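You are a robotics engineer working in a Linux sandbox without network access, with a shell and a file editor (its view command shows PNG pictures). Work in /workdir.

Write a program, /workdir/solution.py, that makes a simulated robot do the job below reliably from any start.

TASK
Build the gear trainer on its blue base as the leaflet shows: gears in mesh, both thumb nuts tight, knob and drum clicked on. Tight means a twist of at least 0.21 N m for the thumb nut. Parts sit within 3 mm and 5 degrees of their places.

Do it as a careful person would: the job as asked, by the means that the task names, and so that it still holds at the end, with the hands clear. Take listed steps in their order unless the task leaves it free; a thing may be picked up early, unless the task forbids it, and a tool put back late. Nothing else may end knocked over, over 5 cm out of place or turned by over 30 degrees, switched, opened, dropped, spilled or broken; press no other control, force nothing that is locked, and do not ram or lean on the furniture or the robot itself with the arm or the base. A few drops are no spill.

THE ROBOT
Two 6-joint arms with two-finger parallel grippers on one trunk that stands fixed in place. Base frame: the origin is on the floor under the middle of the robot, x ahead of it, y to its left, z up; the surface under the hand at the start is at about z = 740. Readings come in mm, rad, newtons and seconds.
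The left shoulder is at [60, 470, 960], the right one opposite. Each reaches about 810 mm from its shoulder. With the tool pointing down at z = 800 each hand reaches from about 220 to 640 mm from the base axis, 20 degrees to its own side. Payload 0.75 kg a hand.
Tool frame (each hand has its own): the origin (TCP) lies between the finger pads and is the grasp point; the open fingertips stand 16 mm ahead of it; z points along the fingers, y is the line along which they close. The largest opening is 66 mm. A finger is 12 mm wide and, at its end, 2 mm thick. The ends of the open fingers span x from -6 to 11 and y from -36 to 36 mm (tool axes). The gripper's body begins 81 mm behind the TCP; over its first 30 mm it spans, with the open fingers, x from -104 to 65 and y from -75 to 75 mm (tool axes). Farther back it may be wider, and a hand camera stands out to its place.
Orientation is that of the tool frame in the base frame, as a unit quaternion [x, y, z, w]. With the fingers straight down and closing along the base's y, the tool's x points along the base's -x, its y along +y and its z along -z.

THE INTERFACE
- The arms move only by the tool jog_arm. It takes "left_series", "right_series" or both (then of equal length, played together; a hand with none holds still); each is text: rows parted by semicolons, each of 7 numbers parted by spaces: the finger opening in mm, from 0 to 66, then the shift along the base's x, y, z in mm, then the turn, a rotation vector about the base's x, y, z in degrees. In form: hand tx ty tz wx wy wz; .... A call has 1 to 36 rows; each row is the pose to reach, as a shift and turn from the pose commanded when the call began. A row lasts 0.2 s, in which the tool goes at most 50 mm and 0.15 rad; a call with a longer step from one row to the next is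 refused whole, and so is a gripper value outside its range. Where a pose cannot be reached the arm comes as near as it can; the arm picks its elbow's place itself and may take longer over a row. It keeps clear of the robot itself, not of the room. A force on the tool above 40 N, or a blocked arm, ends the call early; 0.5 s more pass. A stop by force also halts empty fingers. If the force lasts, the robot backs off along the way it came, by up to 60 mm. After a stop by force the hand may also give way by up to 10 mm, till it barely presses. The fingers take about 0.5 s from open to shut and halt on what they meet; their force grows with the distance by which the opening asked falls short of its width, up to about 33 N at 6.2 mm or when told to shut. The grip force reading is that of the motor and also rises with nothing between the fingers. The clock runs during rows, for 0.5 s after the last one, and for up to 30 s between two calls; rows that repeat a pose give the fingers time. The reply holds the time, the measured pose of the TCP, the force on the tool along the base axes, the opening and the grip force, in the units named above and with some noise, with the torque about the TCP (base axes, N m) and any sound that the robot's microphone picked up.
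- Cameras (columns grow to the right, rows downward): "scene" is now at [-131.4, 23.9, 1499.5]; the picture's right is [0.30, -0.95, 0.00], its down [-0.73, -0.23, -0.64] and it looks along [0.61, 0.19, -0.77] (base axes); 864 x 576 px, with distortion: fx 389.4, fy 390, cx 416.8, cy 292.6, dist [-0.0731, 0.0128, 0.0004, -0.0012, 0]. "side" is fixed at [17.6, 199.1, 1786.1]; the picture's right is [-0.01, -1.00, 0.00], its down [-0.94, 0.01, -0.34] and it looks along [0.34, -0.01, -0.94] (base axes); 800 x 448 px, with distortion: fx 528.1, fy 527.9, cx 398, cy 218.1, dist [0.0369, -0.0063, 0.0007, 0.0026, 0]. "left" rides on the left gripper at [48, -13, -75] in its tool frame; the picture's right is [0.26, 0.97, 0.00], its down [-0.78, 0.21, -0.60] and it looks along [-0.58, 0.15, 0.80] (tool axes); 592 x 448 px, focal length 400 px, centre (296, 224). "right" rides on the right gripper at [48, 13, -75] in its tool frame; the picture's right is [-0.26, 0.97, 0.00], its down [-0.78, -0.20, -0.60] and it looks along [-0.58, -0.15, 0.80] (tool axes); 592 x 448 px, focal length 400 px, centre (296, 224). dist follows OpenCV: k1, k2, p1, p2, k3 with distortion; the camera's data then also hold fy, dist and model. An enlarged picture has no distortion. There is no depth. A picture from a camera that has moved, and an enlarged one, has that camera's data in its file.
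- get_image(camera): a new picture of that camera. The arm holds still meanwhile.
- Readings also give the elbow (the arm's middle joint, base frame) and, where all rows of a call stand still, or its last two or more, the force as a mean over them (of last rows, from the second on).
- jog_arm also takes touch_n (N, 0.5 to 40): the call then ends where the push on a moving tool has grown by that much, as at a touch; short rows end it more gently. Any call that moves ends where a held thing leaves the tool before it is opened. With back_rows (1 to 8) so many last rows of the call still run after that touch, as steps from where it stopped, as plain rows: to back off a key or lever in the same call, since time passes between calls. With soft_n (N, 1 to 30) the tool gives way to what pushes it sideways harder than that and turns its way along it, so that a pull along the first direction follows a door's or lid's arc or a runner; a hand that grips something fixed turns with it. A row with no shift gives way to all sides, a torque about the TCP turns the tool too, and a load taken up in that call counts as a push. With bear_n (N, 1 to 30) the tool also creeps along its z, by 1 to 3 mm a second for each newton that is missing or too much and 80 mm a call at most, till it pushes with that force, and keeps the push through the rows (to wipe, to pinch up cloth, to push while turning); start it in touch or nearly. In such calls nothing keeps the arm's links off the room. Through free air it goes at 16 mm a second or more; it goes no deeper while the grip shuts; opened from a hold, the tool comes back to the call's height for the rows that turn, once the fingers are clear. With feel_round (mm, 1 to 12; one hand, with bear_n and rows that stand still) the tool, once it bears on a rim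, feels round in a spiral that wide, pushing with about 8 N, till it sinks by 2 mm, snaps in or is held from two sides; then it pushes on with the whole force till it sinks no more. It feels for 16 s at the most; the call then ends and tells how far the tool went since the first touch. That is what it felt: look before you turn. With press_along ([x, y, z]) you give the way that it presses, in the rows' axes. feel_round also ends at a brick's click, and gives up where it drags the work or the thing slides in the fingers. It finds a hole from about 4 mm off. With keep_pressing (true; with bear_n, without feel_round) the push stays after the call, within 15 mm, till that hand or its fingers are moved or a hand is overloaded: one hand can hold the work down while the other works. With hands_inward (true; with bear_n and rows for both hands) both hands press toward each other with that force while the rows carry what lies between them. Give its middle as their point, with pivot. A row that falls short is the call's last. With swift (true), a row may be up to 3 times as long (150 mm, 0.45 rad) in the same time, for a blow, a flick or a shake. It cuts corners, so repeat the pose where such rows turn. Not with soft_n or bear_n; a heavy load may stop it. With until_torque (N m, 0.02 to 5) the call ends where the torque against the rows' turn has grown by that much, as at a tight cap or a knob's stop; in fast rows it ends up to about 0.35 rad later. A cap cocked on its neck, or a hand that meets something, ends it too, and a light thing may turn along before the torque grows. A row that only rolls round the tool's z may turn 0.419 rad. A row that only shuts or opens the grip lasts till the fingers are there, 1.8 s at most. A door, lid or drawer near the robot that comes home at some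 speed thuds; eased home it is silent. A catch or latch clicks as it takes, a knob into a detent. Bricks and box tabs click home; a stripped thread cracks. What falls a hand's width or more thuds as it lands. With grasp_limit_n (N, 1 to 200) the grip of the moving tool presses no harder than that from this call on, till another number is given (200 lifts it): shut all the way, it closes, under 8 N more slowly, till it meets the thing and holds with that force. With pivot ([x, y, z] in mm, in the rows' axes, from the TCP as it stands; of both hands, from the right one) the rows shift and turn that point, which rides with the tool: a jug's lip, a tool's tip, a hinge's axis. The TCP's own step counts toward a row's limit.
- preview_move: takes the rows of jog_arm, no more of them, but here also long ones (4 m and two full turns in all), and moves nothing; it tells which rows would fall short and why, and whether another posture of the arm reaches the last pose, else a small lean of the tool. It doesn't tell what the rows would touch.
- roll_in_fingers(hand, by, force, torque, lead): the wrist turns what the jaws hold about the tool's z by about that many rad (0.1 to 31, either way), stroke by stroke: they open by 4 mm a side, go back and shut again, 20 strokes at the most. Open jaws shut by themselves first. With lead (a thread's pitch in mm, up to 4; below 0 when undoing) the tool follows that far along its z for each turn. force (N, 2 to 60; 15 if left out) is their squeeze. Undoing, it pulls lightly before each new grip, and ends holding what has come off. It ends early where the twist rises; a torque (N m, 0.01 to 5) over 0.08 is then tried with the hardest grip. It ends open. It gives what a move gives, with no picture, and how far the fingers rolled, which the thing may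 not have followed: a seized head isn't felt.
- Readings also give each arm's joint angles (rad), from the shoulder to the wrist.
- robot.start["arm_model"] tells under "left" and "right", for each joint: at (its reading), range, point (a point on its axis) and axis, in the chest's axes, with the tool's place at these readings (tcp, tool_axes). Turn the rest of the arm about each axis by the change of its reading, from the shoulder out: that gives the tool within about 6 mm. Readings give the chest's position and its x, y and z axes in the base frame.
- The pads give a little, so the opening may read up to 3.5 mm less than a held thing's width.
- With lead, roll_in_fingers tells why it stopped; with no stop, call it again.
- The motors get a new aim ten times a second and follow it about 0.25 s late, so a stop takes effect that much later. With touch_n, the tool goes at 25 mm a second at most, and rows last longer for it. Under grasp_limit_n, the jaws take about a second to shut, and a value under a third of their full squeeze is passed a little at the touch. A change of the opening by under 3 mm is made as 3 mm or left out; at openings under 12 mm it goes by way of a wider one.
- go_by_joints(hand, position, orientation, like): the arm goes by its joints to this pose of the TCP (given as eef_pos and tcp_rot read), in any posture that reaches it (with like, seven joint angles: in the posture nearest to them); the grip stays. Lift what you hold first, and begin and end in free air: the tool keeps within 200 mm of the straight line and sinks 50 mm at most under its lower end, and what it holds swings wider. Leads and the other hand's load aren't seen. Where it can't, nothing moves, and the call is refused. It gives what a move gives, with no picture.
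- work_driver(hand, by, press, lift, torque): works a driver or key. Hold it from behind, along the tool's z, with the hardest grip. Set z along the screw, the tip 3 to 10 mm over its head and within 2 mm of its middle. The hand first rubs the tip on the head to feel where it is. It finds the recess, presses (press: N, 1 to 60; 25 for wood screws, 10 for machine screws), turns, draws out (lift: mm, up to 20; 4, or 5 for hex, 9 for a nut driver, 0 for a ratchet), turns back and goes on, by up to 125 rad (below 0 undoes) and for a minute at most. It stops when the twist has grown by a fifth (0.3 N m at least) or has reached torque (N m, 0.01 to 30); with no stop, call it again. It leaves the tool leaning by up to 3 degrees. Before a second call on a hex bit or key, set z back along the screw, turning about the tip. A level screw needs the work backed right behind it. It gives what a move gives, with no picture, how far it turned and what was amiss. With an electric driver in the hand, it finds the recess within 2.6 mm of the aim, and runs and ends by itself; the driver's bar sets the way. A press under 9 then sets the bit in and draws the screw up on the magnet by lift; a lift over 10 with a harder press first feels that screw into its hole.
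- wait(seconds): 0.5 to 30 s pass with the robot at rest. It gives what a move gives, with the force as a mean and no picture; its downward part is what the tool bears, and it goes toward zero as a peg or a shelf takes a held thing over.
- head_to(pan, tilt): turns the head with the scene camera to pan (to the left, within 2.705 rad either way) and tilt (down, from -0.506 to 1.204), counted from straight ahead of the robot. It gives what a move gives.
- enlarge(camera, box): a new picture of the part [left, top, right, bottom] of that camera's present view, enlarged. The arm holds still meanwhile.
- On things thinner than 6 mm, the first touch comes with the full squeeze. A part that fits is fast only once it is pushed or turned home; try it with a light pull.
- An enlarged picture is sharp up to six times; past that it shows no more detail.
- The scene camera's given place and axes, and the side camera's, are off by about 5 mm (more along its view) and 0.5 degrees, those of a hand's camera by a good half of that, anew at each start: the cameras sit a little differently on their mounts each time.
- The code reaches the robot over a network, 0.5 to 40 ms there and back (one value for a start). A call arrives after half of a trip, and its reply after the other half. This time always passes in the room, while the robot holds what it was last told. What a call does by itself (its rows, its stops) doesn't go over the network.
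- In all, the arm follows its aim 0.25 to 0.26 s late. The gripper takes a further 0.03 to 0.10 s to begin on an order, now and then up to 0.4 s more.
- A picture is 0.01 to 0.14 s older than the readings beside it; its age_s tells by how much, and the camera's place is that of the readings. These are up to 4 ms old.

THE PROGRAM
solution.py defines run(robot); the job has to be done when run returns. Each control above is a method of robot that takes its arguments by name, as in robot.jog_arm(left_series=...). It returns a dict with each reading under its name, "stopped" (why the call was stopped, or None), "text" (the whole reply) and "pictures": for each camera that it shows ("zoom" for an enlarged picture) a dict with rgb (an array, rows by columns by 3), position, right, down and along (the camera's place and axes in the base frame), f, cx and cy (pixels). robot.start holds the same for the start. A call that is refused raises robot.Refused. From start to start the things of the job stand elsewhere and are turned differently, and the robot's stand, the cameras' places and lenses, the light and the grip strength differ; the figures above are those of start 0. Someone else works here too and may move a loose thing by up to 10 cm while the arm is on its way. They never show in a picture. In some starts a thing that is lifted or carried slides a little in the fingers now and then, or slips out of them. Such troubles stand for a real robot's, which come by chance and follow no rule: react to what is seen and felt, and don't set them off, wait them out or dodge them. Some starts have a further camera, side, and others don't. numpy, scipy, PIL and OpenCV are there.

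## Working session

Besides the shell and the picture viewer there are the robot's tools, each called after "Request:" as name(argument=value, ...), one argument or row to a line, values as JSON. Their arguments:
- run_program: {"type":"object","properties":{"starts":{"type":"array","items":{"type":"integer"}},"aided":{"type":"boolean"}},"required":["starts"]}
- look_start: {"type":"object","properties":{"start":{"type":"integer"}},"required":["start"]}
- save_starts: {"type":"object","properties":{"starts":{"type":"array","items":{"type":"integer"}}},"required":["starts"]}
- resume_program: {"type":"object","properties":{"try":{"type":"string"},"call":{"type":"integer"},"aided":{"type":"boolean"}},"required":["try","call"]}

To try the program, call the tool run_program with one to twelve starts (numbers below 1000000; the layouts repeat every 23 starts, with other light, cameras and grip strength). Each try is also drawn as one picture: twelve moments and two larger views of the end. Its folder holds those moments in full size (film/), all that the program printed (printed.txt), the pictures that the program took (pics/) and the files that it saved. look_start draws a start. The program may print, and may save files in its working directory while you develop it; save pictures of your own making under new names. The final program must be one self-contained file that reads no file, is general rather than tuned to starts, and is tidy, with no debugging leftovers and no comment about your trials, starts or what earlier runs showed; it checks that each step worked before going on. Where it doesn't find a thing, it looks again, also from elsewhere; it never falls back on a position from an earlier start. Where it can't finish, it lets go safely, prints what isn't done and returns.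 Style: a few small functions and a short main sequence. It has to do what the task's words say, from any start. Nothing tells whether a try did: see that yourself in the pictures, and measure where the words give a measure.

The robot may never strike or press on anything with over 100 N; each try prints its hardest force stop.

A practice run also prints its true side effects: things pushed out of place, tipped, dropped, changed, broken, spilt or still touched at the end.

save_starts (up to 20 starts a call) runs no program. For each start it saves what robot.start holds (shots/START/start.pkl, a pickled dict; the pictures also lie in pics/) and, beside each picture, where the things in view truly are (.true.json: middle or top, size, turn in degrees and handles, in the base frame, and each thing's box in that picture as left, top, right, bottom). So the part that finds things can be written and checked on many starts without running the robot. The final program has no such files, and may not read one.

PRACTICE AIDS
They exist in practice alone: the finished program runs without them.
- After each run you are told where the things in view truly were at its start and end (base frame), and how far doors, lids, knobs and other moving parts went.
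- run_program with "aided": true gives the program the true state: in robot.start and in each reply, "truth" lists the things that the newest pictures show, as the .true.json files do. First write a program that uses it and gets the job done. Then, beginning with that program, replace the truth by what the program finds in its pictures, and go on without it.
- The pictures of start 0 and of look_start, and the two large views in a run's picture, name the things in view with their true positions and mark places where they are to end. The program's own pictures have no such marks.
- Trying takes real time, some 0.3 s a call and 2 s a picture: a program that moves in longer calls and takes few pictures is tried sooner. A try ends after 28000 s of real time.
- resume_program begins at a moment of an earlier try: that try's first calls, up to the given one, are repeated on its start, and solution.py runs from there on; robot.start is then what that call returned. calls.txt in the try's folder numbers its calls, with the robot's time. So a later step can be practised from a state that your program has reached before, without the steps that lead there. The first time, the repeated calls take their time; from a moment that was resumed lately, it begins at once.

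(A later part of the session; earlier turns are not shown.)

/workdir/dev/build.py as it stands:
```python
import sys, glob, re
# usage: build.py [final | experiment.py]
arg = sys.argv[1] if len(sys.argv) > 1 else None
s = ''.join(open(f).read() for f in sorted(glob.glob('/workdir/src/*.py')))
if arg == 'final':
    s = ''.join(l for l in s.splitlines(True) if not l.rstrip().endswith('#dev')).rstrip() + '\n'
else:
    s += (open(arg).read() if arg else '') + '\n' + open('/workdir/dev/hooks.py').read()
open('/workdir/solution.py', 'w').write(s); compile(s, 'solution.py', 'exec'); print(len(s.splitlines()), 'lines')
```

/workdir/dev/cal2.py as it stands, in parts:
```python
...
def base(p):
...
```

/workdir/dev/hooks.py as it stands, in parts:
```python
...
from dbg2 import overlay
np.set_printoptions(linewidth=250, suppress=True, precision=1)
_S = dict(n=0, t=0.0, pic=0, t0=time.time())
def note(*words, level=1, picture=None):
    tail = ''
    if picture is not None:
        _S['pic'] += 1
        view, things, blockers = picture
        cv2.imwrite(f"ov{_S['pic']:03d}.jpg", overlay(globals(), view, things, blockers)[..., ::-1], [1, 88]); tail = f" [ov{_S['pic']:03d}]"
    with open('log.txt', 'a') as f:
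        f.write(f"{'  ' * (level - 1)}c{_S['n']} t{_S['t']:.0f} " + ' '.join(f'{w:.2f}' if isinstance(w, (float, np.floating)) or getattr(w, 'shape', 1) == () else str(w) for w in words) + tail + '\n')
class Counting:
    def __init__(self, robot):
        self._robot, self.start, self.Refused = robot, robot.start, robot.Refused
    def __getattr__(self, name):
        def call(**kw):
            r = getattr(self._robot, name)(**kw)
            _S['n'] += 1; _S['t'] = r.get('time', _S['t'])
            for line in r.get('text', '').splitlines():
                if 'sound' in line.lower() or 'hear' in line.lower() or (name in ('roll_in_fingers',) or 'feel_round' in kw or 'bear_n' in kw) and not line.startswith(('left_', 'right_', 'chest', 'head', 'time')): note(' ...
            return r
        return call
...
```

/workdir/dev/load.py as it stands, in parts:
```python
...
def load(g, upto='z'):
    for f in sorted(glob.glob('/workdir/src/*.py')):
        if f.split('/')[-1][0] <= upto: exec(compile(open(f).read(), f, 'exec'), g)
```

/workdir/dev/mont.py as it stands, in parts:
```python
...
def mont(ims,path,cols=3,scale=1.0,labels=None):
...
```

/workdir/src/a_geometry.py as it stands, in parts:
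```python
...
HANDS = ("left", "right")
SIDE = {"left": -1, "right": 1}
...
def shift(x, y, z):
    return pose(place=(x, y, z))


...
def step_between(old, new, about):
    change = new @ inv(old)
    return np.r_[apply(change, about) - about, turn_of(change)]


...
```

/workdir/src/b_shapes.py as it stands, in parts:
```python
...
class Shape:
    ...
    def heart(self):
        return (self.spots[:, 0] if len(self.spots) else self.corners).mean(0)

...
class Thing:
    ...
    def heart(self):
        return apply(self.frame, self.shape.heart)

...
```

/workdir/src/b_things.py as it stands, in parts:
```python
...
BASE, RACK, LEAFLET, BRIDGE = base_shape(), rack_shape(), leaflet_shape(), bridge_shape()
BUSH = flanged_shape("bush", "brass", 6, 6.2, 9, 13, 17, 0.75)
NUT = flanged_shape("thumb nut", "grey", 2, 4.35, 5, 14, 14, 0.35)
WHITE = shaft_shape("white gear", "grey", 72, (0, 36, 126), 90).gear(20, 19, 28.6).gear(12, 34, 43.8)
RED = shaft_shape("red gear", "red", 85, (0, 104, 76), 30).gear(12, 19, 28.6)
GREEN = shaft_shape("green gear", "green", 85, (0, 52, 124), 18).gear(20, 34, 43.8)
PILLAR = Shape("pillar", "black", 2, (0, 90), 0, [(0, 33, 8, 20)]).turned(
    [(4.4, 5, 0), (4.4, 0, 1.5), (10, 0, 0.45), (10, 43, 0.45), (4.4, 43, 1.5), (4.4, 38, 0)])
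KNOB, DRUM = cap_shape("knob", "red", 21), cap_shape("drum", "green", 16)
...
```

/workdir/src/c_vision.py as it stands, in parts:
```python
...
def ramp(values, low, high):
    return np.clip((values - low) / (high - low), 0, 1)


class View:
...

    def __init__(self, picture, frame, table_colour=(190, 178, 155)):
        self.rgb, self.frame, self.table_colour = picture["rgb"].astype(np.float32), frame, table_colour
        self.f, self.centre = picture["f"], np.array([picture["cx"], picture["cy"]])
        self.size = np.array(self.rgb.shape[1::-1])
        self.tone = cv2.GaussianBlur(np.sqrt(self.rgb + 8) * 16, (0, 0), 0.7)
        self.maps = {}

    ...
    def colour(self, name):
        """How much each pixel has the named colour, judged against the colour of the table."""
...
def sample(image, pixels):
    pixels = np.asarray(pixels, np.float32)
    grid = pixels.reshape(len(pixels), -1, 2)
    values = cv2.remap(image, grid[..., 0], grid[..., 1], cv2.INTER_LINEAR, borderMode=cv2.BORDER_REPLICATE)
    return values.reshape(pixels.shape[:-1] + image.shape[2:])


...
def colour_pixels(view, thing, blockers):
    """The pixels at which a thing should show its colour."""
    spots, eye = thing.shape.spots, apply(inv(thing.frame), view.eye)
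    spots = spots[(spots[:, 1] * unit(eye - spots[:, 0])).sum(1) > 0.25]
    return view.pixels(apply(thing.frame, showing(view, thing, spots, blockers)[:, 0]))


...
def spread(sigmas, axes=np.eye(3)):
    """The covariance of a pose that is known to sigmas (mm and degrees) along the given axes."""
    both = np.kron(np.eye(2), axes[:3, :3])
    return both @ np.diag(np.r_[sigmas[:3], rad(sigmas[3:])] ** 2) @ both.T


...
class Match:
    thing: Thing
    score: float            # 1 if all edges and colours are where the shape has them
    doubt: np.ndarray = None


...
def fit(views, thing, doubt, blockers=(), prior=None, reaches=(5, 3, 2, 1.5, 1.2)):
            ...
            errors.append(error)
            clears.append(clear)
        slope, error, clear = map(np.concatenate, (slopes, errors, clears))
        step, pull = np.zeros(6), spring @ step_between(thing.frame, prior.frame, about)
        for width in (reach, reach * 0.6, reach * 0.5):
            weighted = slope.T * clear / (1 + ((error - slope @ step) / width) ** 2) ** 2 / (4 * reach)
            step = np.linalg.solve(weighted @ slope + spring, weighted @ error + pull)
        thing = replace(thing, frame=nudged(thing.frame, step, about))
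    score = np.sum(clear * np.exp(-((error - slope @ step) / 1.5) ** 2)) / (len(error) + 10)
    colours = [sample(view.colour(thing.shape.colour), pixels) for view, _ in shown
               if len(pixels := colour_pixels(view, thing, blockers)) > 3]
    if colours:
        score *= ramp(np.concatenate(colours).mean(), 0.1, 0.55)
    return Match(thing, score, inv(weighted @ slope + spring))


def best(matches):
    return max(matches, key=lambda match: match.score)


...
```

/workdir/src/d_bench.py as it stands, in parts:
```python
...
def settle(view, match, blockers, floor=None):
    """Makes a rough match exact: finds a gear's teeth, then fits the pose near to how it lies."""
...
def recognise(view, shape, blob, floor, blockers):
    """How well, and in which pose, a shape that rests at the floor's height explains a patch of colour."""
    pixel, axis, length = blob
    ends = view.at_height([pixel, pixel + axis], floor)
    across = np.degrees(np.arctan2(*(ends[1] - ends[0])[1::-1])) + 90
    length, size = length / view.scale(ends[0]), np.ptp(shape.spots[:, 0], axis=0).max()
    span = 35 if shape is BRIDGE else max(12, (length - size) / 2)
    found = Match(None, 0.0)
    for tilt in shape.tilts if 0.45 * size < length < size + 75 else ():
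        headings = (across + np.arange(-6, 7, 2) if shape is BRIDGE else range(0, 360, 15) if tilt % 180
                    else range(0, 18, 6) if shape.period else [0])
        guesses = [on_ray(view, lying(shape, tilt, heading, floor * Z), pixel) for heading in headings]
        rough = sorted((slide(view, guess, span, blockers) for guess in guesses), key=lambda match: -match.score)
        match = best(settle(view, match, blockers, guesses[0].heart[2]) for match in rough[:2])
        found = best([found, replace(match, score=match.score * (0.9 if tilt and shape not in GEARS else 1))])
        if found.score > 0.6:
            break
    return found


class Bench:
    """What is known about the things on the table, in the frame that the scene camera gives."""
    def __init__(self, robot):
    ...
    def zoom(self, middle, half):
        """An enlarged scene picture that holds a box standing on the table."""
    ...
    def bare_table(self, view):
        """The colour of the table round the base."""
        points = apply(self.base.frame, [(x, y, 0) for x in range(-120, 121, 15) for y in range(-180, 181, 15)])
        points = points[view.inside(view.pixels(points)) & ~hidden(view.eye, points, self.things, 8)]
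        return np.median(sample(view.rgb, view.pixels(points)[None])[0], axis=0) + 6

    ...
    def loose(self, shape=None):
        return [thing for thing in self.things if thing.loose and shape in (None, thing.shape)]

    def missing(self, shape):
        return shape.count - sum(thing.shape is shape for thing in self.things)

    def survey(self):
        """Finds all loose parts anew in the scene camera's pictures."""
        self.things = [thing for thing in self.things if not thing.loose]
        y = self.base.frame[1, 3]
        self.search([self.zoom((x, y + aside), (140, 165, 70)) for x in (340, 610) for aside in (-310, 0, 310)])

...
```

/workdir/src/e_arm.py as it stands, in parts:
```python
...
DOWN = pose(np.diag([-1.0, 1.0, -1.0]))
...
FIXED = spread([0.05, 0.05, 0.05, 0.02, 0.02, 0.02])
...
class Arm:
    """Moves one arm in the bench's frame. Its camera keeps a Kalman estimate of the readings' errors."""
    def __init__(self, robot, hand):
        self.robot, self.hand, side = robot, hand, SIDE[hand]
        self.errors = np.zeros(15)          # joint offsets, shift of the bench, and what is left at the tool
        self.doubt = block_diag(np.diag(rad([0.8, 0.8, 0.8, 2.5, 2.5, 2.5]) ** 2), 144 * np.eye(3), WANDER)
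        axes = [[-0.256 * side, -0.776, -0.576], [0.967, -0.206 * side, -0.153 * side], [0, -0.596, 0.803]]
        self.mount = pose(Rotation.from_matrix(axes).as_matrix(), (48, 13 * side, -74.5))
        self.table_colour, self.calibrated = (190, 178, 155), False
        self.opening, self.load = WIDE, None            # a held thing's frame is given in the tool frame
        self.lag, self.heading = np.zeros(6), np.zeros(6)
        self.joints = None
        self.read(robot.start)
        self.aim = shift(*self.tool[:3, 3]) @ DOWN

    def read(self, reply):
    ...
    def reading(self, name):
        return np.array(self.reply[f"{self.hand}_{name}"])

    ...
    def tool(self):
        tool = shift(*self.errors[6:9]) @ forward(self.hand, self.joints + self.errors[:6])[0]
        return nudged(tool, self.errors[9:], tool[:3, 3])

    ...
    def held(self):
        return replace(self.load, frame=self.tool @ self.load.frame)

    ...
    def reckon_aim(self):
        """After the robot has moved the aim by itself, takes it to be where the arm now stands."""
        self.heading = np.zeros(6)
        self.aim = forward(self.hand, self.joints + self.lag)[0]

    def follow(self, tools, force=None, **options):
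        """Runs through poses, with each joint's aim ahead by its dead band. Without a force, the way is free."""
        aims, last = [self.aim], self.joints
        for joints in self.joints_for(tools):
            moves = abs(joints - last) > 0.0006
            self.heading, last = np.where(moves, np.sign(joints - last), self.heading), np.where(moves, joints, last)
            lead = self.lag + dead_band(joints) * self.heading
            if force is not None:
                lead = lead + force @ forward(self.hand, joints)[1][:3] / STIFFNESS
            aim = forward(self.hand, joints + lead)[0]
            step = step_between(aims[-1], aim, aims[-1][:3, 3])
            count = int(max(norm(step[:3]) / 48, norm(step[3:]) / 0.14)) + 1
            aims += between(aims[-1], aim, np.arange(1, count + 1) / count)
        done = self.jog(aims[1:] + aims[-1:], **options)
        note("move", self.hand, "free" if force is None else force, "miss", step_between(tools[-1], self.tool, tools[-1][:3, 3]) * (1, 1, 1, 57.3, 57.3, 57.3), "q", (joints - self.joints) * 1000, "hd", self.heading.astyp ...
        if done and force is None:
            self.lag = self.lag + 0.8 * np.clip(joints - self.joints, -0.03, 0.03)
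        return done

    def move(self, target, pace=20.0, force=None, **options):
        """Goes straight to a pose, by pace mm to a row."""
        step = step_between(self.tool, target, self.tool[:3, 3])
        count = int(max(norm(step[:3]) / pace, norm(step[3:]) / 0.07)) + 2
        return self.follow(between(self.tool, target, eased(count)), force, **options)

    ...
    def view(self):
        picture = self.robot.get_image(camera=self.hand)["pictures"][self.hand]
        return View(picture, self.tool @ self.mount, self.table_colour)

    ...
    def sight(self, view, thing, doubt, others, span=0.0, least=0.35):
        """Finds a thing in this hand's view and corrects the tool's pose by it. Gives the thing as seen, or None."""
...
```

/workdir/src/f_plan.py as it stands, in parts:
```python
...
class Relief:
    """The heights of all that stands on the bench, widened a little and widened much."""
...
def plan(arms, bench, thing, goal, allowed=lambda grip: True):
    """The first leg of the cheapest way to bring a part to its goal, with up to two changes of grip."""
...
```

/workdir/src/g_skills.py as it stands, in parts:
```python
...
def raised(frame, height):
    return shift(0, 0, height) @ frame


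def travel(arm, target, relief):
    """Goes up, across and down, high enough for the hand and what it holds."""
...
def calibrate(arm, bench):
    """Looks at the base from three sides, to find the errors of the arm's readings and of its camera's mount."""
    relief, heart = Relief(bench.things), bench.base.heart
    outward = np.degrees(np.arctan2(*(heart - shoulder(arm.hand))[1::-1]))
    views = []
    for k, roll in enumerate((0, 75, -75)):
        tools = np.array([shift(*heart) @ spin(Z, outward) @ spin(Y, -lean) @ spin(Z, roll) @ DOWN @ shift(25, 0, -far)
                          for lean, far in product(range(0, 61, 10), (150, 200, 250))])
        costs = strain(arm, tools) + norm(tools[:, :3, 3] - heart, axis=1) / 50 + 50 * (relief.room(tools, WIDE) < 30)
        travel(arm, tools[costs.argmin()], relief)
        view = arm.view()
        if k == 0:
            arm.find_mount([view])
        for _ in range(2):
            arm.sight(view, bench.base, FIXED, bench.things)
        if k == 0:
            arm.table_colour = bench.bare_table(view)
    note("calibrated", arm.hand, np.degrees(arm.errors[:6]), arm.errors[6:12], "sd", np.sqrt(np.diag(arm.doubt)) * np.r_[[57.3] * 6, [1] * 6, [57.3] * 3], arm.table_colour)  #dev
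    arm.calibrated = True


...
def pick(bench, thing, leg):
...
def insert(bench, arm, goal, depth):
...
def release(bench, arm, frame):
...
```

```bash
cd /workdir && cut -c1-230 runs/013_start0/log.txt | head -75; echo ...; grep -v ' move ' runs/013_start0/log.txt | tail -n +40 | cut -c1-200
```

```text
  c1 t5 move right free miss [-1.  -0.2  6.6  0.8  0.7  0.2] q [ 10.7  -2.3  24.3 -11.2 -36.7  16.7] hd [-1  1 -1  1  1 -1] F [-4.7  1.4 -2.9] gap 66.10 
  c2 t7 move left free miss [-0.4 -0.6  0.2 -0.2  0.6 -0.2] q [ -0.5  -5.4   5.1  -1.9 -10.4   3.8] hd [-1 -1  1  1 -1 -1] F [8.7 1.5 3.6] gap 66.10 
c12 t7 found [('base', array([454. , 158.2, 756. ]), 0), ('rack', array([498.3, 442.8, 744.3]), 0), ('leaflet', array([832. , 214.9, 828.1]), 0), ('bush', array([367.8, 165.3, 750.9]), 0), ('bush', array([351.8, 114. , 750.9]), 0)
  c14 t18 move left free miss [-0.4  2.  -6.6  0.8  0.6  0.1] q [  0.8 -13.   -1.4   5.1  -2.1  -2.2] hd [ 1  1  1 -1 -1 -1] F [ 0.8 -0.4  3.9] gap 66.10 
c15 t18 mount left 0.91 [-1.9  0.3  2.9]
c15 t18 sight left base span 79.62 rough 0.54 score 0.80 off [-3.1  1.1  0.7  0.7 -1.7 -0.6] [ov001]
c15 t18 sight left base span 1.21 rough 0.69 score 0.80 off [ 0.  -0.1  0.  -0.  -0.  -0. ] [ov002]
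  c17 t24 move left free miss [ 1.5 -2.4 -1.  -0.1 -0.2 -0.2] q [-2.2 -8.1 10.4  1.8  1.3  0.9] hd [ 1  1 -1 -1 -1  1] F [ 1.5 -1.1  1.7] gap 66.10 
c18 t24 sight left base span 3.94 rough 0.64 score 0.83 off [-0.3  0.1  0.2  0.   0.   0. ] [ov003]
c18 t24 sight left base span 1.19 rough 0.65 score 0.83 off [-0. -0.  0. -0. -0. -0.] [ov004]
  c20 t34 move left free miss [-2.8  2.4  0.8 -0.1  0.5  0.6] q [  3.3   9.3 -13.3  -6.9  -1.4  -5.9] hd [-1 -1  1  1 -1 -1] F [ 8.3 -6.6 -2. ] gap 66.10 
c21 t34 sight left base span 3.38 rough 0.30 score 0.09 off [-0.   0.   0.1  0.1  0.   0.1] [ov005]
c21 t34 sight left base span 3.38 rough 0.30 score 0.09 off [-0.   0.   0.1  0.1  0.   0.1] [ov006]
c21 t34 calibrated left [-0.2  0.2  0.1  1.7  0.6 -0.1] [12.1  2.1  1.4  0.  -0.  -0. ] sd [0.5 0.6 0.7 0.2 0.8 0.5 3.5 3.7 5.5 0.5 0.5 0.5 0.2 0.2 0.2] [209.5 204.  186.6]
c21 t34 STEP bush 0 [367.8 165.3 750.9] 0.00 1.00
  c23 t40 move left free miss [ 0.   0.5  1.8  0.2 -0.2 -0.1] q [-1.3  3.6  1.1  5.3 -5.5 -1.5] hd [ 1  1  1 -1 -1  1] F [ 0.9 -1.1  4.8] gap 44.10 
c24 t40 sight left bush span 20 rough 0.80 score 0.43 off [ 1.   1.3 -0.1  0.  -0.  -0. ] [ov007]
  c25 t43 move left free miss [-0.7  1.1 -0.  -0.2 -0.1 -0.1] q [ 1.3  4.5 -8.6 -2.2  7.1  5.1] hd [-1  1  1  1 -1 -1] F [ 1.  -2.2  4.7] gap 44.10 
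c26 t43 sight left bush span 6.56 rough 0.74 score 0.77 off [-0.3  0.8 -0.5  0.   0.   0. ] [ov008]
  c27 t45 move left free miss [ 1.  -0.8 -0.4 -0.  -0.  -0.1] q [ 0.3 -3.5  5.4  0.3 -1.4  1.7] hd [-1  1 -1 -1 -1  1] F [-6.   5.7  3.1] gap 44.10 
  c28 t46 move left free miss [-0.2  1.4  0.3  0.2  0.1 -0.2] q [ 1.5  1.5 -1.5  1.2 -4.   3.8] hd [-1  1  1 -1 -1  1] F [ 2.2 -1.6  4.3] gap 44.10 
  c29 t47 move left free miss [ 0.2 -0.8  1.1 -0.1 -0.1 -0.1] q [-0.7  2.3  0.6 -0.8  0.1  1.2] hd [ 1  1 -1  1 -1  1] F [-6.2  5.8  3.5] gap 44.10 
c30 t48 gripped bush gap 24.50 force 33.40 in tool [ 4.2  0.4 27.6] planned [ 3.4 -0.  26.5]
  c31 t52 move left free miss [-1.3 -0.4 -4.5  0.1  0.1  0.1] q [-2.3 -6.8 -3.7 -0.3  8.3 -3.3] hd [-1  1 -1  1  1  1] F [-9.3  8.6  0.4] gap 24.50 
c32 t52 sight left base span 3.45 rough 0.53 score 0.71 off [-0.3  0.7 -0.   0.1 -0.   0. ] [ov009]
c32 t52 load left bush score 0.79 off (tool) [ 0.7 -0.1  0.7 -0.   0.3 -0.1] [ov010]
  c33 t53 move left free miss [-0.8  0.7 -1.3  0.1  0.3  0.1] q [ 1.  -2.8  0.3 -2.9 -3.4  0. ] hd [-1  1  1 -1 -1 -1] F [ 2.1 -1.4  3.3] gap 24.50 
c34 t53 sight left base span 1.30 rough 0.55 score 0.77 off [-0.1  0.1  0.   0.   0.   0. ] [ov011]
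c34 t53 load left bush score 0.78 off (tool) [ 0.  -0.   0.   0.   0.3 -0. ] [ov012]
  c35 t54 move left free miss [-0.7  1.4 -2.7  0.2 -0.1  0. ] q [-0.4 -1.  -8.6  4.6  9.5 -3.5] hd [ 1  1  1 -1 -1  1] F [ 3.6 -2.5  2.1] gap 24.50 
  c36 t55 move left free miss [ 1.7 -1.9  3.1  0.2 -0.  -0.2] q [ -1.9  -3.   17.8   3.3 -16.8  -0.1] hd [ 1  1 -1  1  1 -1] F [-10.1   8.8   1.2] gap 24.50 
  c37 t56 move left free miss [-0.3  0.1  0.3 -0.1  0.2 -0.2] q [ 1.1  0.4  0.3 -3.9 -2.5  6.4] hd [-1 -1  1  1 -1 -1] F [ 7.2 -4.7 -7.1] gap 24.50 
  c38 t58 move left [0. 0. 0.] miss [ 0.   0.7 -0.  -0.2 -0.1  0.3] q [ 1.5  3.3 -6.8 -0.9  7.2 -3.7] hd [ 1  1  1 -1 -1  1] F [ 1.4 -1.   3.5] gap 24.50 
c38 t58 insert aim 5.50 at [ 0.1  0.6  5.4 -0.2 -0.1  0.3] F [ 1.4 -1.   3.5]
  c39 t59 move left [0. 0. 0.] miss [ 0.3  0.4  0.8 -0.1 -0.4  0.1] q [-0.   5.5 -7.5  3.2  8.9 -3.3] hd [ 1  1 -1 -1 -1 -1] F [-8.2  7.2  3.2] gap 24.50 
c39 t59 insert aim 2 at [ 0.5  0.3  2.8 -0.1 -0.4  0.1] F [-8.2  7.2  3.2]
  c40 t60 move left [0. 0. 0.] miss [ 0.3 -0.1  3.6 -0.2 -0.3  0.2] q [ 0.2  9.1 -3.8  0.2  0.3 -4. ] hd [ 1  1 -1  1 -1 -1] F [-8.8  7.9  8.4] gap 24.50 
c40 t60 insert aim -3 at [ 0.5 -0.2  0.5 -0.2 -0.3  0.2] F [-8.8  7.9  8.4]
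c41 t60 sight left base span 2.08 rough 0.59 score 0.80 off [ 0.1 -0.  -0.1  0.  -0.   0. ] [ov013]
c41 t60 load left bush score 0.77 off (tool) [ 0.  -0.   0.1  0.1  0.8 -0. ] [ov014]
c41 t60 seated? [ 0.2 -0.1  0.5  0.2  0.4  0.2]
  c42 t62 move left [0. 0. 0.] miss [ 0.   0.   0.1  0.  -0.   0. ] q [ 0.   0.2  0.  -0.  -0.2  0. ] hd [ 1  1 -1  1 -1 -1] F [-8.2  6.9  4.5] gap 24.50 
  c44 t65 move left free miss [-0.1 -1.1  1.6 -0.2 -0.1  0.1] q [-1.4  3.4 -0.5 -1.6  1.5 -1.7] hd [ 1 -1 -1  1  1 -1] F [ 0.9 -1.6 -6.5] gap 33.60 
c45 t65 sight left base span 1.71 rough 0.58 score 0.78 off [-0.2  0.2  0.1  0.   0.   0. ] [ov015]
c45 t65 sight left bush span 10.34 rough 0.77 score 0.83 off [ 0.2 -0.   0.4  0.4  0.1  0. ] [ov016]
c45 t65 STEP bush 48 [351.8 114.  750.9] 0.00 1.00
  c46 t68 move left free miss [ 0.8  1.   0.6 -0.1 -0.2 -0. ] q [ 1.9  3.3 -3.4  1.9  3.5  1.7] hd [ 1 -1  1 -1 -1 -1] F [  7.9 -10.   -3.4] gap 43.80 
c47 t68 sight left bush span 20 rough 0.80 score 0.53 off [ 1.1  0.6 -0.  -0.  -0.  -0. ] [ov017]
  c48 t72 move left free miss [-0.7  1.3 -1.5  0.1  0.   0.2] q [ 0.5 -0.1 -5.9  0.4  4.5 -2.4] hd [-1  1  1  1 -1 -1] F [ 1.5 -1.4  3.4] gap 43.80 
c49 t72 sight left bush span 5 rough 0.74 score 0.67 off [-0.4  1.5 -0.4 -0.   0.  -0. ] [ov018]
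  c50 t73 move left free miss [-0.1  0.7  0.3  0.   0.   0.2] q [ 1.1  2.  -2.5 -0.8  0.  -1.9] hd [-1  1  1  1 -1 -1] F [ 0.5 -1.3  4. ] gap 43.80 
  c51 t74 move left free miss [ 1.4 -1.3  1.8 -0.3 -0.1 -0.3] q [ 1.5  1.6  4.6 -3.1 -1.3  8.8] hd [ 1  1 -1 -1 -1 -1] F [-6.4  7.2  3.9] gap 43.80 
  c52 t75 move left free miss [-0.4  0.9 -0.5 -0.1 -0.   0.1] q [ 1.   2.4 -7.1 -1.5  6.9  0.7] hd [ 1  1  1 -1 -1  1] F [ 2.3 -0.6  2.8] gap 43.80 
c53 t76 gripped bush gap 24.10 force 33.20 in tool [ 2.5 -0.2 26. ] planned [ 3.4 -0.  26.5]
  c54 t80 move left free miss [-0.6 -0.2 -0.3  0.1  0.4  0.2] q [-0.5 -3.2  5.3 -2.2 -8.7 -2.4] hd [-1  1 -1  1  1 -1] F [-5.4  4.4  1.4] gap 24.10 
c55 t80 sight left base span 2.87 rough 0.45 score 0.63 off [ 0.2  0.2  0.4 -0.  -0.   0. ] [ov019]
c55 t80 load left bush score 0.80 off (tool) [-1.3 -0.1  0.1 -0.   0.3  0.1] [ov020]
  c56 t82 move left free miss [-0.3 -0.8 -0.6  0.1  0.2 -0. ] q [-1.7 -4.   4.8 -0.3 -4.8 -0.7] hd [-1  1  1 -1 -1 -1] F [ 2.2 -2.3  3.1] gap 24.10 
c57 t82 sight left base span 1.52 rough 0.53 score 0.81 off [-0.1 -0.2 -0.   0.   0.  -0. ] [ov021]
c57 t82 load left bush score 0.78 off (tool) [-0.1  0.   0.2  0.   0.1 -0. ] [ov022]
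  c58 t83 move left free miss [-0.3  1.4 -0.7  0.4 -0.3 -0. ] q [-1.3  1.1 -5.4 10.5  4.  -7.5] hd [-1  1  1 -1 -1 -1] F [ 2.7 -1.8  3.6] gap 24.10 
  c59 t84 move left free miss [ 0.4 -1.2  1.8 -0.5  0.  -0. ] q [ 1.5  3.   1.4 -9.5 -0.2  7.6] hd [-1  1 -1  1  1 -1] F [-9.6  5.9  1.8] gap 24.10 
  c60 t85 move left free miss [-0.  -0.1  0.1 -0.   0.   0. ] q [-0.2  0.2  0.1 -0.1 -0.3 -0.6] hd [ 1  1  1 -1 -1  1] F [ 1.4 -0.3  3.8] gap 24.10 
  c61 t86 move left [0. 0. 0.] miss [-0.   0.2 -0.3  0.  -0.   0. ] q [ 0.2 -0.4 -0.7  0.2  1.2 -0.1] hd [ 1  1  1 -1 -1 -1] F [ 2.3 -0.8  3.3] gap 24.10 
c61 t86 insert aim 5.50 at [-0.   0.2  5.2  0.  -0.   0. ] F [ 2.3 -0.8  3.3]
  c62 t88 move left [0. 0. 0.] miss [-0.3  0.3 -0.2 -0.1 -0.2 -0.1] q [-0.4  2.7 -6.2  1.9  7.4 -0.2] hd [ 1  1  1 -1 -1 -1] F [ 1.8 -0.7  3.8] gap 24.10 
c62 t88 insert aim 2 at [-0.2  0.3  1.8 -0.1 -0.2 -0.1] F [ 1.8 -0.7  3.8]
  c63 t89 move left [0. 0. 0.] miss [ 0.5  0.2  4.2  0.1 -0.2 -0.2] q [-0.2  8.6  0.6  3.7 -7.7  0.8] hd [ 1  1 -1  1 -1 -1] F [-13.    9.2   9. ] gap 24.10 
c63 t89 insert aim -3 at [ 0.6  0.2  1.2  0.1 -0.2 -0.2] F [-13.    9.2   9. ]
c64 t89 sight left base span 1.88 rough 0.58 score 0.83 off [ 0.5  0.2  0.3 -0.   0.   0. ] [ov023]
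c64 t89 load left bush score 0.74 off (tool) [-0.1  0.   0.3  0.1  0.6 -0. ] [ov024]
c64 t89 seated? [ 0.1  0.   0.6  0.5  0.4 -0.2]
  c65 t90 move left [0. 0. 0.] miss [ 0.  0.  0. -0. -0.  0.] q [ 0.  0.  0. -0. -0.  0.] hd [ 1  1 -1  1 -1 -1] F [-5.6  5.   5.6] gap 24.10 
  c67 t93 move left free miss [ 0.9 -0.9  1.1  0.1 -0.  -0.1] q [-1.1 -1.7  7.2  1.  -6.  -0.2] hd [ 1 -1 -1  1  1 -1] F [ 0.  -0.3 -6.5] gap 33.20 
c68 t93 sight left base span 1.77 rough 0.51 score 0.80 off [-0.3  0.1  0.4  0.   0.  -0. ] [ov025]
...
c68 t93 sight left base span 1.77 rough 0.51 score 0.80 off [-0.3  0.1  0.4  0.   0.  -0. ] [ov025]
c68 t93 sight left bush span 10.33 rough 0.76 score 0.83 off [ 0.3 -0.1  0.3  0.3  0.2  0. ] [ov026]
c68 t93 STEP bush -48 [588.6 379.6 750.9] 0.00 1.00
c70 t98 sight left bush span 20 rough 0.72 score 0.70 off [ 1.7 -0.4 -0.1 -0.  -0.   0. ] [ov027]
c72 t101 sight left bush span 5.59 rough 0.73 score 0.75 off [-0.2  0.6 -0.2  0.   0.  -0. ] [ov028]
c76 t106 gripped bush gap 24.50 force 32.70 in tool [ 5.2 -0.8 26.6] planned [ 3.4 -0.  26.5]
c78 t111 sight left base span 2.73 rough 0.47 score 0.54 off [-0.5  0.2 -0.5  0.1  0.  -0. ] [ov029]
c78 t111 load left bush score 0.79 off (tool) [-0.2 -0.1 -0.1 -0.1 -0.2  0. ] [ov030]
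c80 t113 sight left base span 1.52 rough 0.48 score 0.60 off [ 0.3 -0.1  0.1  0.  -0.   0. ] [ov031]
c80 t113 load left bush score 0.80 off (tool) [ 0.  -0.   0.  -0.   0.2  0. ] [ov032]
c84 t118 insert aim 5.50 at [ 0.7 -0.9  8.6 -0.2 -0.3 -0.3] F [-9.   7.9  5.4]
c85 t119 insert aim 2 at [ 1.1 -0.5  8.1 -0.1 -0.3 -0.1] F [-3.6  4.2 12.3]
c86 t121 insert aim -3 at [ 0.3  0.4  0.4 -0.1 -0.2 -0. ] F [-2.8  2.4  9.6]
c87 t121 sight left base span 1.85 rough 0.50 score 0.60 off [ 0.1  0.1 -0.   0.  -0.   0. ] [ov033]
c87 t121 load left bush score 0.79 off (tool) [ 0.2 -0.  -0.   0.1  0.5 -0. ] [ov034]
c87 t121 seated? [-0.   0.5  0.5  0.2  0.2 -0. ]
c91 t125 sight left base span 1.86 rough 0.53 score 0.74 off [-0.   0.1 -0.   0.   0.  -0. ] [ov035]
c91 t125 sight left bush span 10.35 rough 0.79 score 0.85 off [ 0.   0.4  0.1  0.4 -0.1  0. ] [ov036]
c91 t125 STEP white gear 0 [340.8 297.1 769.5] 0.00 1.00
c93 t131 sight left white gear span 20 rough 0.34 score 0.60 off [ 1.6  0.8 -0.   0.   0.   0.1] [ov037]
c95 t135 sight left white gear span 5 rough 0.40 score 0.56 off [ 0.1  0.6 -0.4  0.1 -0.   0.1] [ov038]
c99 t140 gripped white gear gap 10.80 force 33.30 in tool [ 3.2  0.5 69.6] planned [ 3.4 -0.  69.2]
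c101 t144 sight left base span 2.52 rough 0.31 score 0.36 off [ 0.2 -0.1  0.   0.  -0.   0. ] [ov039]
c101 t144 load left white gear score 0.28 off (tool) [ 0.3  0.2  0.8 -0.3  0.   0.1] [ov040]
c103 t145 sight left base span 1.64 rough 0.33 score 0.38 off [-0.  -0.1 -0.   0.  -0.   0. ] [ov041]
c103 t145 load left white gear score 0.26 off (tool) [ 0.3  0.2  0.8 -0.4  0.   0.1] [ov042]
c105 t148 insert aim 12.50 at [-0.2  0.2 13.1  0.  -0.1 -0.3] F [ 1.6 -0.1  2.5]
c106 t150 insert aim 9 at [ 0.2  0.1 10.1 -0.2  0.1  0.1] F [-0.1  0.5  2.8]
c107 t151 insert aim -3 at [ 1.6 -0.5  1.2 -0.2 -0.3 -0. ] F [ 2.9 -4.3 13.7]
c108 t151 sight left base span 1.83 rough 0.34 score 0.38 off [ 0.  -0.   0.1  0.  -0.   0. ] [ov043]
c108 t151 load left white gear score 0.29 off (tool) [ 0.8 -0.   0.8  0.1  1.  -0.3] [ov044]
c108 t151 seated? [ 1.6 -0.5  1.1 -0.3 -0.3 -0. ]
c112 t156 sight left base span 1.92 rough 0.40 score 0.39 off [ 0.2  0.  -0.   0.  -0.  -0. ] [ov045]
c112 t156 sight left white gear span 10.37 rough 0.24 score 0.29 off [0.4 0.2 0.3 0.1 0.2 0.2] [ov046]
c112 t156 STEP red gear 48 [295.1 451.9 763.8] 0.00 1.00
c114 t162 sight left red gear span 20 rough 0.57 score 0.76 off [ 2.   0.6 -0.1 -0.  -0.  -0.1] [ov047]
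c116 t165 sight left red gear span 5.37 rough 0.69 score 0.80 off [ 0.1  0.5 -0.3  0.  -0.  -0. ] [ov048]
c120 t170 gripped red gear gap 10.80 force 33.30 in tool [ 3.4  0.2 81.8] planned [ 3.4 -0.  82.2]
c123 t176 sight left base span 2.56 rough 0.32 score 0.35 off [ 0.1 -0.4  0.3 -0.  -0.  -0. ] [ov049]
c123 t176 load left red gear score 0.76 off (tool) [-0.4 -0.1  0.1  0.1 -0.2 -0. ] [ov050]
c125 t178 sight left base span 2.54 rough 0.32 score 0.34 off [ 0.1 -0.6  0.5 -0.1 -0.  -0. ] [ov051]
c125 t178 load left red gear score 0.76 off (tool) [-0. -0.  0.  0.  0.  0.] [ov052]
c127 t180 insert aim 12.50 at [-0.8 -0.4 11.9 -0.2  0.3  0. ] F [ 1.  -0.7  2.2]
c128 t182 insert aim 9 at [-0.1 -0.2  8.5 -0.2  0.1  0.2] F [ 1.4 -1.6  3.5]
c129 t183 insert aim -3 at [ 0.1  0.1  0.1 -0.1 -0.   0.1] F [ 0.9 -0.2 12.6]
c130 t183 sight left base span 2.47 rough 0.34 score 0.43 off [ 0.2  0.1  0.2  0.  -0.   0. ] [ov053]
c130 t183 load left red gear score 0.78 off (tool) [ 0.6 -0.   0.1  0.   0.7 -0.1] [ov054]
c130 t183 seated? [-0.8  0.6 -0.1  0.3  0.6  0.2]
c134 t188 sight left base span 1.90 rough 0.34 score 0.35 off [-0.2 -0.3  0.2 -0.   0.   0. ] [ov055]
c134 t188 sight left red gear span 10.47 rough 0.65 score 0.80 off [-1.   0.   0.6  0.1  0.1  0.4] [ov056]
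c134 t188 STEP green gear -48 [477.2 369.7 779.5] 0.00 1.00
c136 t193 sight left green gear span 20 rough 0.58 score 0.82 off [ 2.4  0.3 -0.1  0.  -0.   0.1] [ov057]
c138 t196 sight left green gear span 5 rough 0.71 score 0.77 off [-0.2  0.5 -0.3  0.  -0.  -0.1] [ov058]
c142 t201 gripped green gear gap 10.80 force 33.20 in tool [ 2.2  0.3 79.8] planned [ 3.4 -0.  82.2]
c145 t207 sight left base span 2.64 rough 0.28 score 0.03 off [-0.   0.1 -0.1  0.  -0.  -0. ] [ov059]
c145 t207 load left green gear score 0.73 off (tool) [-0.2  0.3  0.7  0.2 -0.   0.1] [ov060]
c147 t208 sight left base span 2.59 rough 0.30 score 0.06 off [ 0.  -0.1 -0.1  0.  -0.  -0. ] [ov061]
c147 t208 load left green gear score 0.77 off (tool) [-0.1  0.1  0.5 -0.   0.2 -0.1] [ov062]
c149 t211 insert aim 12.50 at [ 1.1 -0.5 14.  -0.2 -0.2  0.1] F [-0.3  1.   5.7]
c150 t213 insert aim 9 at [ 1.1 -0.7  9.2 -0.2 -0.2  0.1] F [ 0.9 -1.   2.4]
c151 t214 insert aim -3 at [ 1.2 -0.6 -0.5 -0.2 -0.3  0. ] F [ 6.6 -5.8  9.4]
c152 t214 sight left base span 2.50 rough 0.30 score 0.06 off [ 0.1  0.3 -0.3  0.1 -0.   0. ] [ov063]
c152 t214 load left green gear score 0.72 off (tool) [ 0.7 -0.1  0.1  0.2  1.4 -0.5] [ov064]
c152 t214 seated? [-0.2  0.3 -0.6  0.6  0.9  0.5]
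c156 t219 sight left base span 2.62 rough 0.27 score 0.00 off [-0.2 -0.1 -0.1 -0.   0.  -0. ] [ov065]
c156 t219 sight left green gear span 10.60 rough 0.58 score 0.74 off [ 0.1 -0.4  0.1  0.2  0.4  0.3] [ov066]
c156 t219 STEP pillar 104 [430.3 -60.6 761.4] 2.18 1.00
c159 t228 sight left pillar span 20 rough 0.28 score 0.00 off [ 1.7  0.1 -0.1 -0.   0.  -0. ] [ov067]
c159 t228 CRASH Traceback (most recent call last):
  File "solution.py", line 1270, in run
    try: _run(Counting(robot))
         ~~~~^^^^^^^^^^^^^^^^^
  File "solution.py", line 1236, in run
    pick(bench, thing, leg)
    ~~~~^^^^^^^^^^^^^^^^^^^
  File "solution.py", line 1168, in pick
    raise Failed(f"the {thing.shape.name} isn't where it was")
<run_path>.Failed: the pillar isn't where it was

c159 t228 END real 166.29
```

```bash
cd /workdir && cat > dev/ov.py <<'EOF'
import sys,cv2; sys.path.insert(0,'/workdir/dev'); from mont import mont
# ov.py RUN n n n ... -> /tmp/a.png
import glob
d=glob.glob(f'/workdir/runs/{sys.argv[1]}*')[0]; ns=sys.argv[2:]
mont([cv2.imread(f'{d}/ov{int(n):03d}.jpg')[...,::-1] for n in ns],'/tmp/a.png',min(3,len(ns)) if len(ns)!=4 else 2,1.0 if len(ns)<=4 else 0.8,ns)
EOF
python dev/ov.py 013 5 7 40 59 65 67
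```

```text
(no output)
```

View /tmp/a.png

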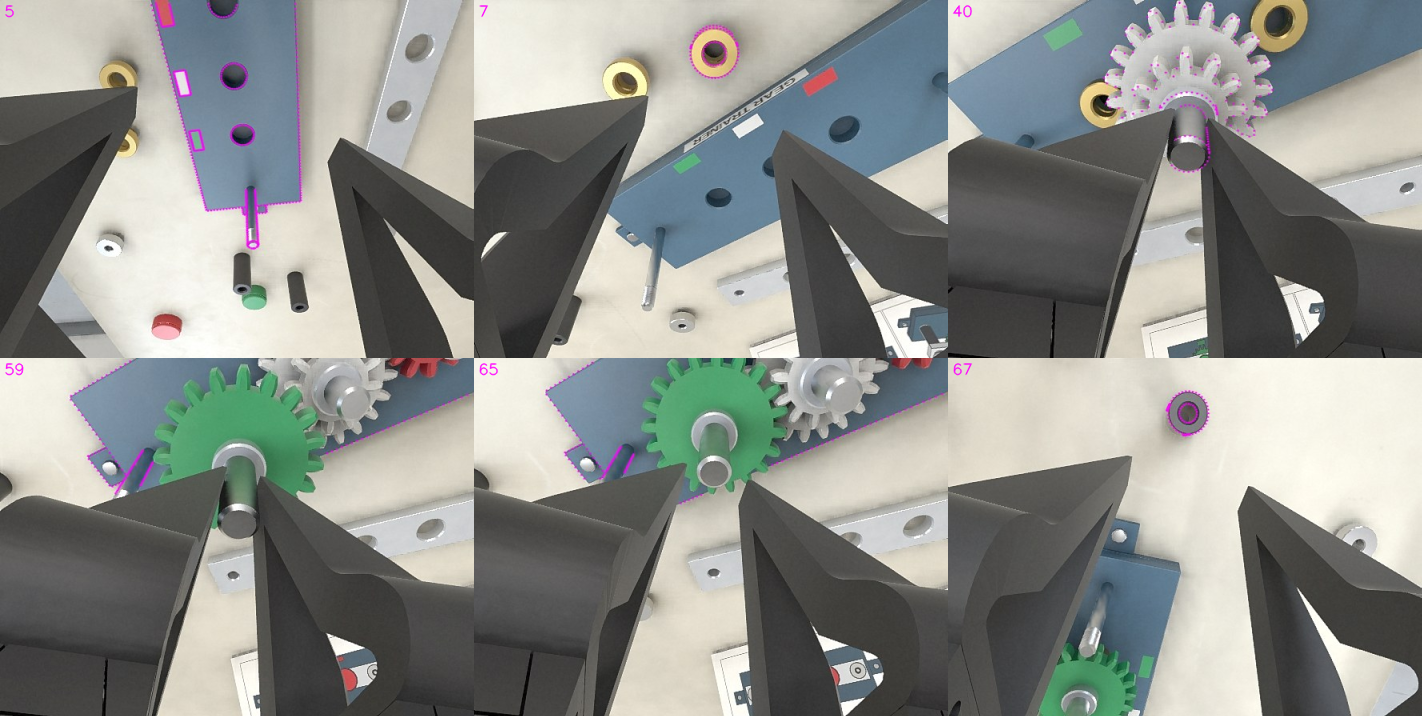

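```bash
cd /workdir && python - <<'EOF'
p='src/c_vision.py'; s=open(p).read()
s=s.replace("""    def __init__(self, picture, frame, table_colour=(190, 178, 155)):
        self.rgb, self.frame, self.table_colour = picture["rgb"].astype(np.float32), frame, table_colour
""","""    def __init__(self, picture, frame, table_colour=None):
        self.rgb, self.frame, self.table_colour = picture["rgb"].astype(np.float32), frame, table_colour
        if table_colour is None:
            some = self.rgb[::4, ::4].reshape(-1, 3)
            self.table_colour = np.median(some[some.sum(1) >= np.percentile(some.sum(1), 75)], axis=0) + 6
""")
s=s.replace("""    score = np.sum(clear * np.exp(-((error - slope @ step) / 1.5) ** 2)) / (len(error) + 10)
    colours = [sample(view.colour(thing.shape.colour), pixels) for view, _ in shown
               if len(pixels := colour_pixels(view, thing, blockers)) > 3]
    if colours:
        score *= ramp(np.concatenate(colours).mean(), 0.1, 0.55)
    return Match(thing, score, inv(weighted @ slope + spring))
""","""    score = np.sum(clear * np.exp(-((error - slope @ step) / 1.5) ** 2)) / (len(error) + 10)
    return Match(thing, score, inv(weighted @ slope + spring))


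def with_colour(view, match, blockers):
    \"\"\"The match, with a lower score as far as the thing's colour is missing.\"\"\"
    pixels = colour_pixels(view, match.thing, blockers)
    share = sample(view.colour(match.thing.shape.colour), pixels).mean() if len(pixels) > 3 else 0
    return replace(match, score=match.score * ramp(share, 0.1, 0.55))
""")
s=s.replace("# 1 if all edges and colours are where the shape has them","# 1 if all edges are where the shape has them")
open(p,'w').write(s)
p='src/d_bench.py'; s=open(p).read()
s=s.replace("match = best(settle(view, match, blockers, guesses[0].heart[2]) for match in rough[:2])","match = best(with_colour(view, settle(view, match, blockers, guesses[0].heart[2]), blockers)\n                     for match in rough[:2])")
open(p,'w').write(s)
p='src/e_arm.py'; s=open(p).read()
s=s.replace("        self.table_colour, self.calibrated = (190, 178, 155), False\n","        self.calibrated = False\n").replace("self.tool @ self.mount, self.table_colour)","self.tool @ self.mount)")
s=s.replace("        aims, last = [self.aim], self.joints\n","        aims, last = [self.aim], self.joints\n        before = self.joints  #dev\n")
s=s.replace("        if done and force is None:\n","        record(self.hand, before, joints, joints + lead, self.joints, self.heading, force is None, self.reading('contact_force'), self.reading('ft_torque'), self.load and self.load.shape.name, len(aims))  #dev\n        if done and force is None:\n")
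open(p,'w').write(s)
p='src/g_skills.py'; s=open(p).read()
s=s.replace("""        if k == 0:
            arm.table_colour = bench.bare_table(view)
""","").replace(", arm.table_colour)  #dev",")  #dev")
open(p,'w').write(s)
p='dev/hooks.py'; s=open(p).read()
s=s.replace("class Counting:","""def record(*row):
    with open('moves.pkl', 'ab') as f: pickle.dump(row, f)
class Counting:""").replace("linewidth=250","linewidth=400")
open(p,'w').write(s)
EOF
cat > exp/e1.py <<'EOF'
def park(arm, relief):
    target = shift(300, -520 * SIDE[arm.hand], 1000) @ DOWN
    if norm(arm.tool[:3, 3] - target[:3, 3]) > 40: travel(arm, target, relief)

def use(arm, arms, bench):
    for other in arms:
        if other is not arm: park(other, Relief(bench.things))
    if not arm.calibrated: calibrate(arm, bench)

def run(robot):
    arms = [Arm(robot, h) for h in HANDS]
    for arm in arms[::-1]: arm.move(shift(300, -520 * SIDE[arm.hand], 1000) @ DOWN, 28)
    bench = Bench(robot); bench.survey()
    for arm in arms[::-1]: use(arm, arms, bench)
    for shape, y, z, depth in [(BUSH, 0, 7, 9), (BUSH, 48, 7, 9), (BUSH, -48, 7, 9), (WHITE, 0, 8, 16), (RED, 48, 8, 16), (GREEN, -48, 8, 16), (PILLAR, 104, 16, 67.3), (PILLAR, -104, 16, 67.3), (BRIDGE, 0, 59, 34),
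            (BUSH, 0, 60, 20), (BUSH, 48, 60, 33), (BUSH, -48, 60, 33), (NUT, 104, 69, 14.3), (NUT, -104, 69, 14.3), (KNOB, 48, 80, 13), (DRUM, -48, 80, 13)]:
        goal = bench.base.frame @ shift(0, y, z)
        allowed = (lambda g: g.tool[2,2]<-0.999) if shape is NUT else (lambda g: abs(g.tool[1,3])<50) if shape is BRIDGE else (lambda g:True)
        thing = min(bench.loose(shape), key=lambda t: norm(t.heart - goal[:3, 3]))
        while True:
            leg = plan(arms, bench, thing, goal, allowed); arm = leg.arm
            note('STEP', shape.name, y, thing.heart, arm.hand, leg.cost, leg.last, 'pitch', np.degrees(np.arcsin(leg.grip.tool[2, 0])))
            use(arm, arms, bench)
            pick(bench, thing, leg)
            if leg.last: break
            thing = release(bench, arm, insert(bench, arm, leg.target, 4))
        if shape is NUT:
            goal = insert(bench, arm, raised(goal, 11), 3.3)
            arm.move(arm.tool, force=np.zeros(3))
            for k in range(5):
                r = robot.roll_in_fingers(hand=arm.hand, by=31, force=15, torque=0.35, lead=1.25); arm.read(r)
                note('rolled', arm.tool[:3, 3], r['stopped'], [k for k in r if not k.startswith(('left', 'right'))])
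                view = arm.view(); load, arm.load = arm.load, None
                arm.sight(view, Thing(NUT, goal), spread([.5, .5, 5, 1, 1, 1]), bench.things); arm.load = load
                if r['stopped'] or 'tight' in r['text']: break
            arm.reckon_aim(); goal = raised(goal, -11)
        else:
            goal = insert(bench, arm, goal, depth)
        if shape in (KNOB, DRUM):
            for f in (10, 20, 28, 34):
                arm.move(arm.tool, force=-f * Z); note('push', f, step_between(goal, arm.held.frame, goal[:3, 3]) * (1, 1, 1, 57.3, 57.3, 57.3), arm.reading('contact_force'), arm.reply['stopped'])
        thing = release(bench, arm, goal); thing.loose = False
        view = arm.view(); arm.sight(view, bench.base, FIXED, bench.things)
        arm.sight(view, thing, spread([2, 2, 3, 3, 3, 5]), bench.things)
    for arm in arms: park(arm, Relief(bench.things))
    bench.zoom(bench.base.heart, (70, 150, 110))
EOF
python dev/build.py exp/e1.py
```

```text
1308 lines
```

Request:
run_program(
  starts=[0,2],
)

```text
start 0: the program ran to its end; ended at 78 s after 36 calls; force stops 0; side effects: none; picture: runs/014_start0/film.png
truly, at the start (base frame, mm): brass bush middle [346.0, 116.0, 748.0], turned -64.0 degrees; brass bush middle [357.0, 585.0, 748.0], turned 105.0 degrees; brass bush middle [256.0, 364.0, 748.0], turned -83.0 degrees; brass bush middle [583.0, 382.0, 748.0], turned 131.0 degrees; brass bush middle [362.0, 168.0, 748.0], turned 103.0 degrees; brass bush middle [713.0, 482.0, 748.0], turned -30.0 degrees; red gear shaft middle [290.0, 456.0, 782.0], turned -151.0 degrees; white gear shaft middle [336.0, 300.0, 776.0], turned 109.0 degrees; green gear shaft middle [473.0, 373.0, 782.0], turned -105.0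 degrees; bearing bridge middle [578.0, 159.0, 745.0], turned -98.0 degrees; spacer pillar middle [484.0, -102.0, 762.0], turned -17.0 degrees; spacer pillar middle [424.0, -59.0, 762.0], turned 155.0 degrees; thumb nut middle [285.0, -9.0, 747.0], turned -87.0 degrees; thumb nut middle [575.0, -24.0, 747.0], turned -147.0 degrees; hand knob middle [300.0, -184.0, 748.0], turned 111.0 degrees; output drum middle [431.0, -128.0, 748.0], turned 168.0 degrees
truly, at the end (base frame, mm): brass bush middle [346.0, 116.0, 748.0], turned -64.0 degrees; brass bush middle [357.0, 585.0, 748.0], turned 105.0 degrees; brass bush middle [256.0, 364.0, 748.0], turned -83.0 degrees; brass bush middle [583.0, 382.0, 748.0], turned 131.0 degrees; brass bush middle [328.0, 239.0, 748.0], turned 104.0 degrees; brass bush middle [713.0, 482.0, 748.0], turned -30.0 degrees; red gear shaft middle [290.0, 456.0, 782.0], turned -151.0 degrees; white gear shaft middle [336.0, 300.0, 776.0], turned 109.0 degrees; green gear shaft middle [473.0, 373.0, 782.0], turned -105.0 degrees; bearing bridge middle [578.0, 159.0, 745.0], turned -98.0 degrees; spacer pillar middle [484.0, -102.0, 762.0], turned -17.0 degrees; spacer pillar middle [424.0, -59.0, 762.0], turned 155.0 degrees; thumb nut middle [285.0, -9.0, 747.0], turned -87.0 degrees; thumb nut middle [575.0, -24.0, 747.0], turned -147.0 degrees; hand knob middle [300.0, -184.0, 748.0], turned 111.0 degrees; output drum middle [431.0, -128.0, 748.0], turned 168.0 degrees
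CRASH

start 2: the program ran to its end; ended at 935 s after 436 calls; force stops 0; side effects: none; picture: runs/014_start2/film.png
truly, at the start (base frame, mm): brass bush middle [416.0, 200.0, 748.0], turned -61.0 degrees; brass bush middle [257.0, 416.0, 748.0], turned 90.0 degrees; brass bush middle [484.0, 241.0, 748.0], turned 59.0 degrees; brass bush middle [286.0, 270.0, 748.0], turned 35.0 degrees; brass bush middle [540.0, 44.0, 748.0], turned 55.0 degrees; brass bush middle [358.0, -38.0, 748.0], turned -80.0 degrees; red gear shaft middle [683.0, 296.0, 782.0], turned -129.0 degrees; white gear shaft middle [585.0, 180.0, 776.0], turned 15.0 degrees; green gear shaft middle [491.0, 439.0, 782.0], turned -29.0 degrees; bearing bridge middle [296.0, 116.0, 745.0], turned -64.0 degrees; spacer pillar middle [556.0, -68.0, 762.0], turned 38.0 degrees; spacer pillar middle [506.0, -55.0, 762.0], turned -77.0 degrees; thumb nut middle [300.0, -265.0, 747.0], turned 47.0 degrees; thumb nut middle [463.0, -103.0, 747.0], turned -4.0 degrees; hand knob middle [297.0, -104.0, 748.0], turned 37.0 degrees; output drum middle [450.0, -242.0, 748.0], turned 8.0 degrees
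truly, at the end (base frame, mm): brass bush middle [447.0, 108.0, 757.0], turned -42.0 degrees; brass bush middle [447.0, 12.0, 811.0], turned -81.0 degrees; brass bush middle [447.0, 60.0, 811.0], turned 30.0 degrees; brass bush middle [447.0, 108.0, 811.0], turned -36.0 degrees; brass bush middle [447.0, 60.0, 757.0], turned 45.0 degrees; brass bush middle [447.0, 12.0, 757.0], turned -72.0 degrees; red gear shaft middle [447.0, 108.0, 792.0], turned -163.0 degrees; white gear shaft middle [447.0, 60.0, 786.0], turned -12.0 degrees; green gear shaft middle [447.0, 12.0, 792.0], turned -82.0 degrees; bearing bridge middle [447.0, 60.0, 806.0], turned -90.0 degrees; spacer pillar middle [447.0, -44.0, 780.0], turned 47.0 degrees; spacer pillar middle [447.0, 164.0, 780.0], turned -17.0 degrees; thumb nut middle [447.0, -44.0, 825.0], turned -167.0 degrees; thumb nut middle [447.0, 164.0, 824.0], turned 177.0 degrees; hand knob middle [297.0, -104.0, 748.0], turned 37.0 degrees; output drum middle [450.0, -242.0, 748.0], turned 8.0 degrees
CRASH
```

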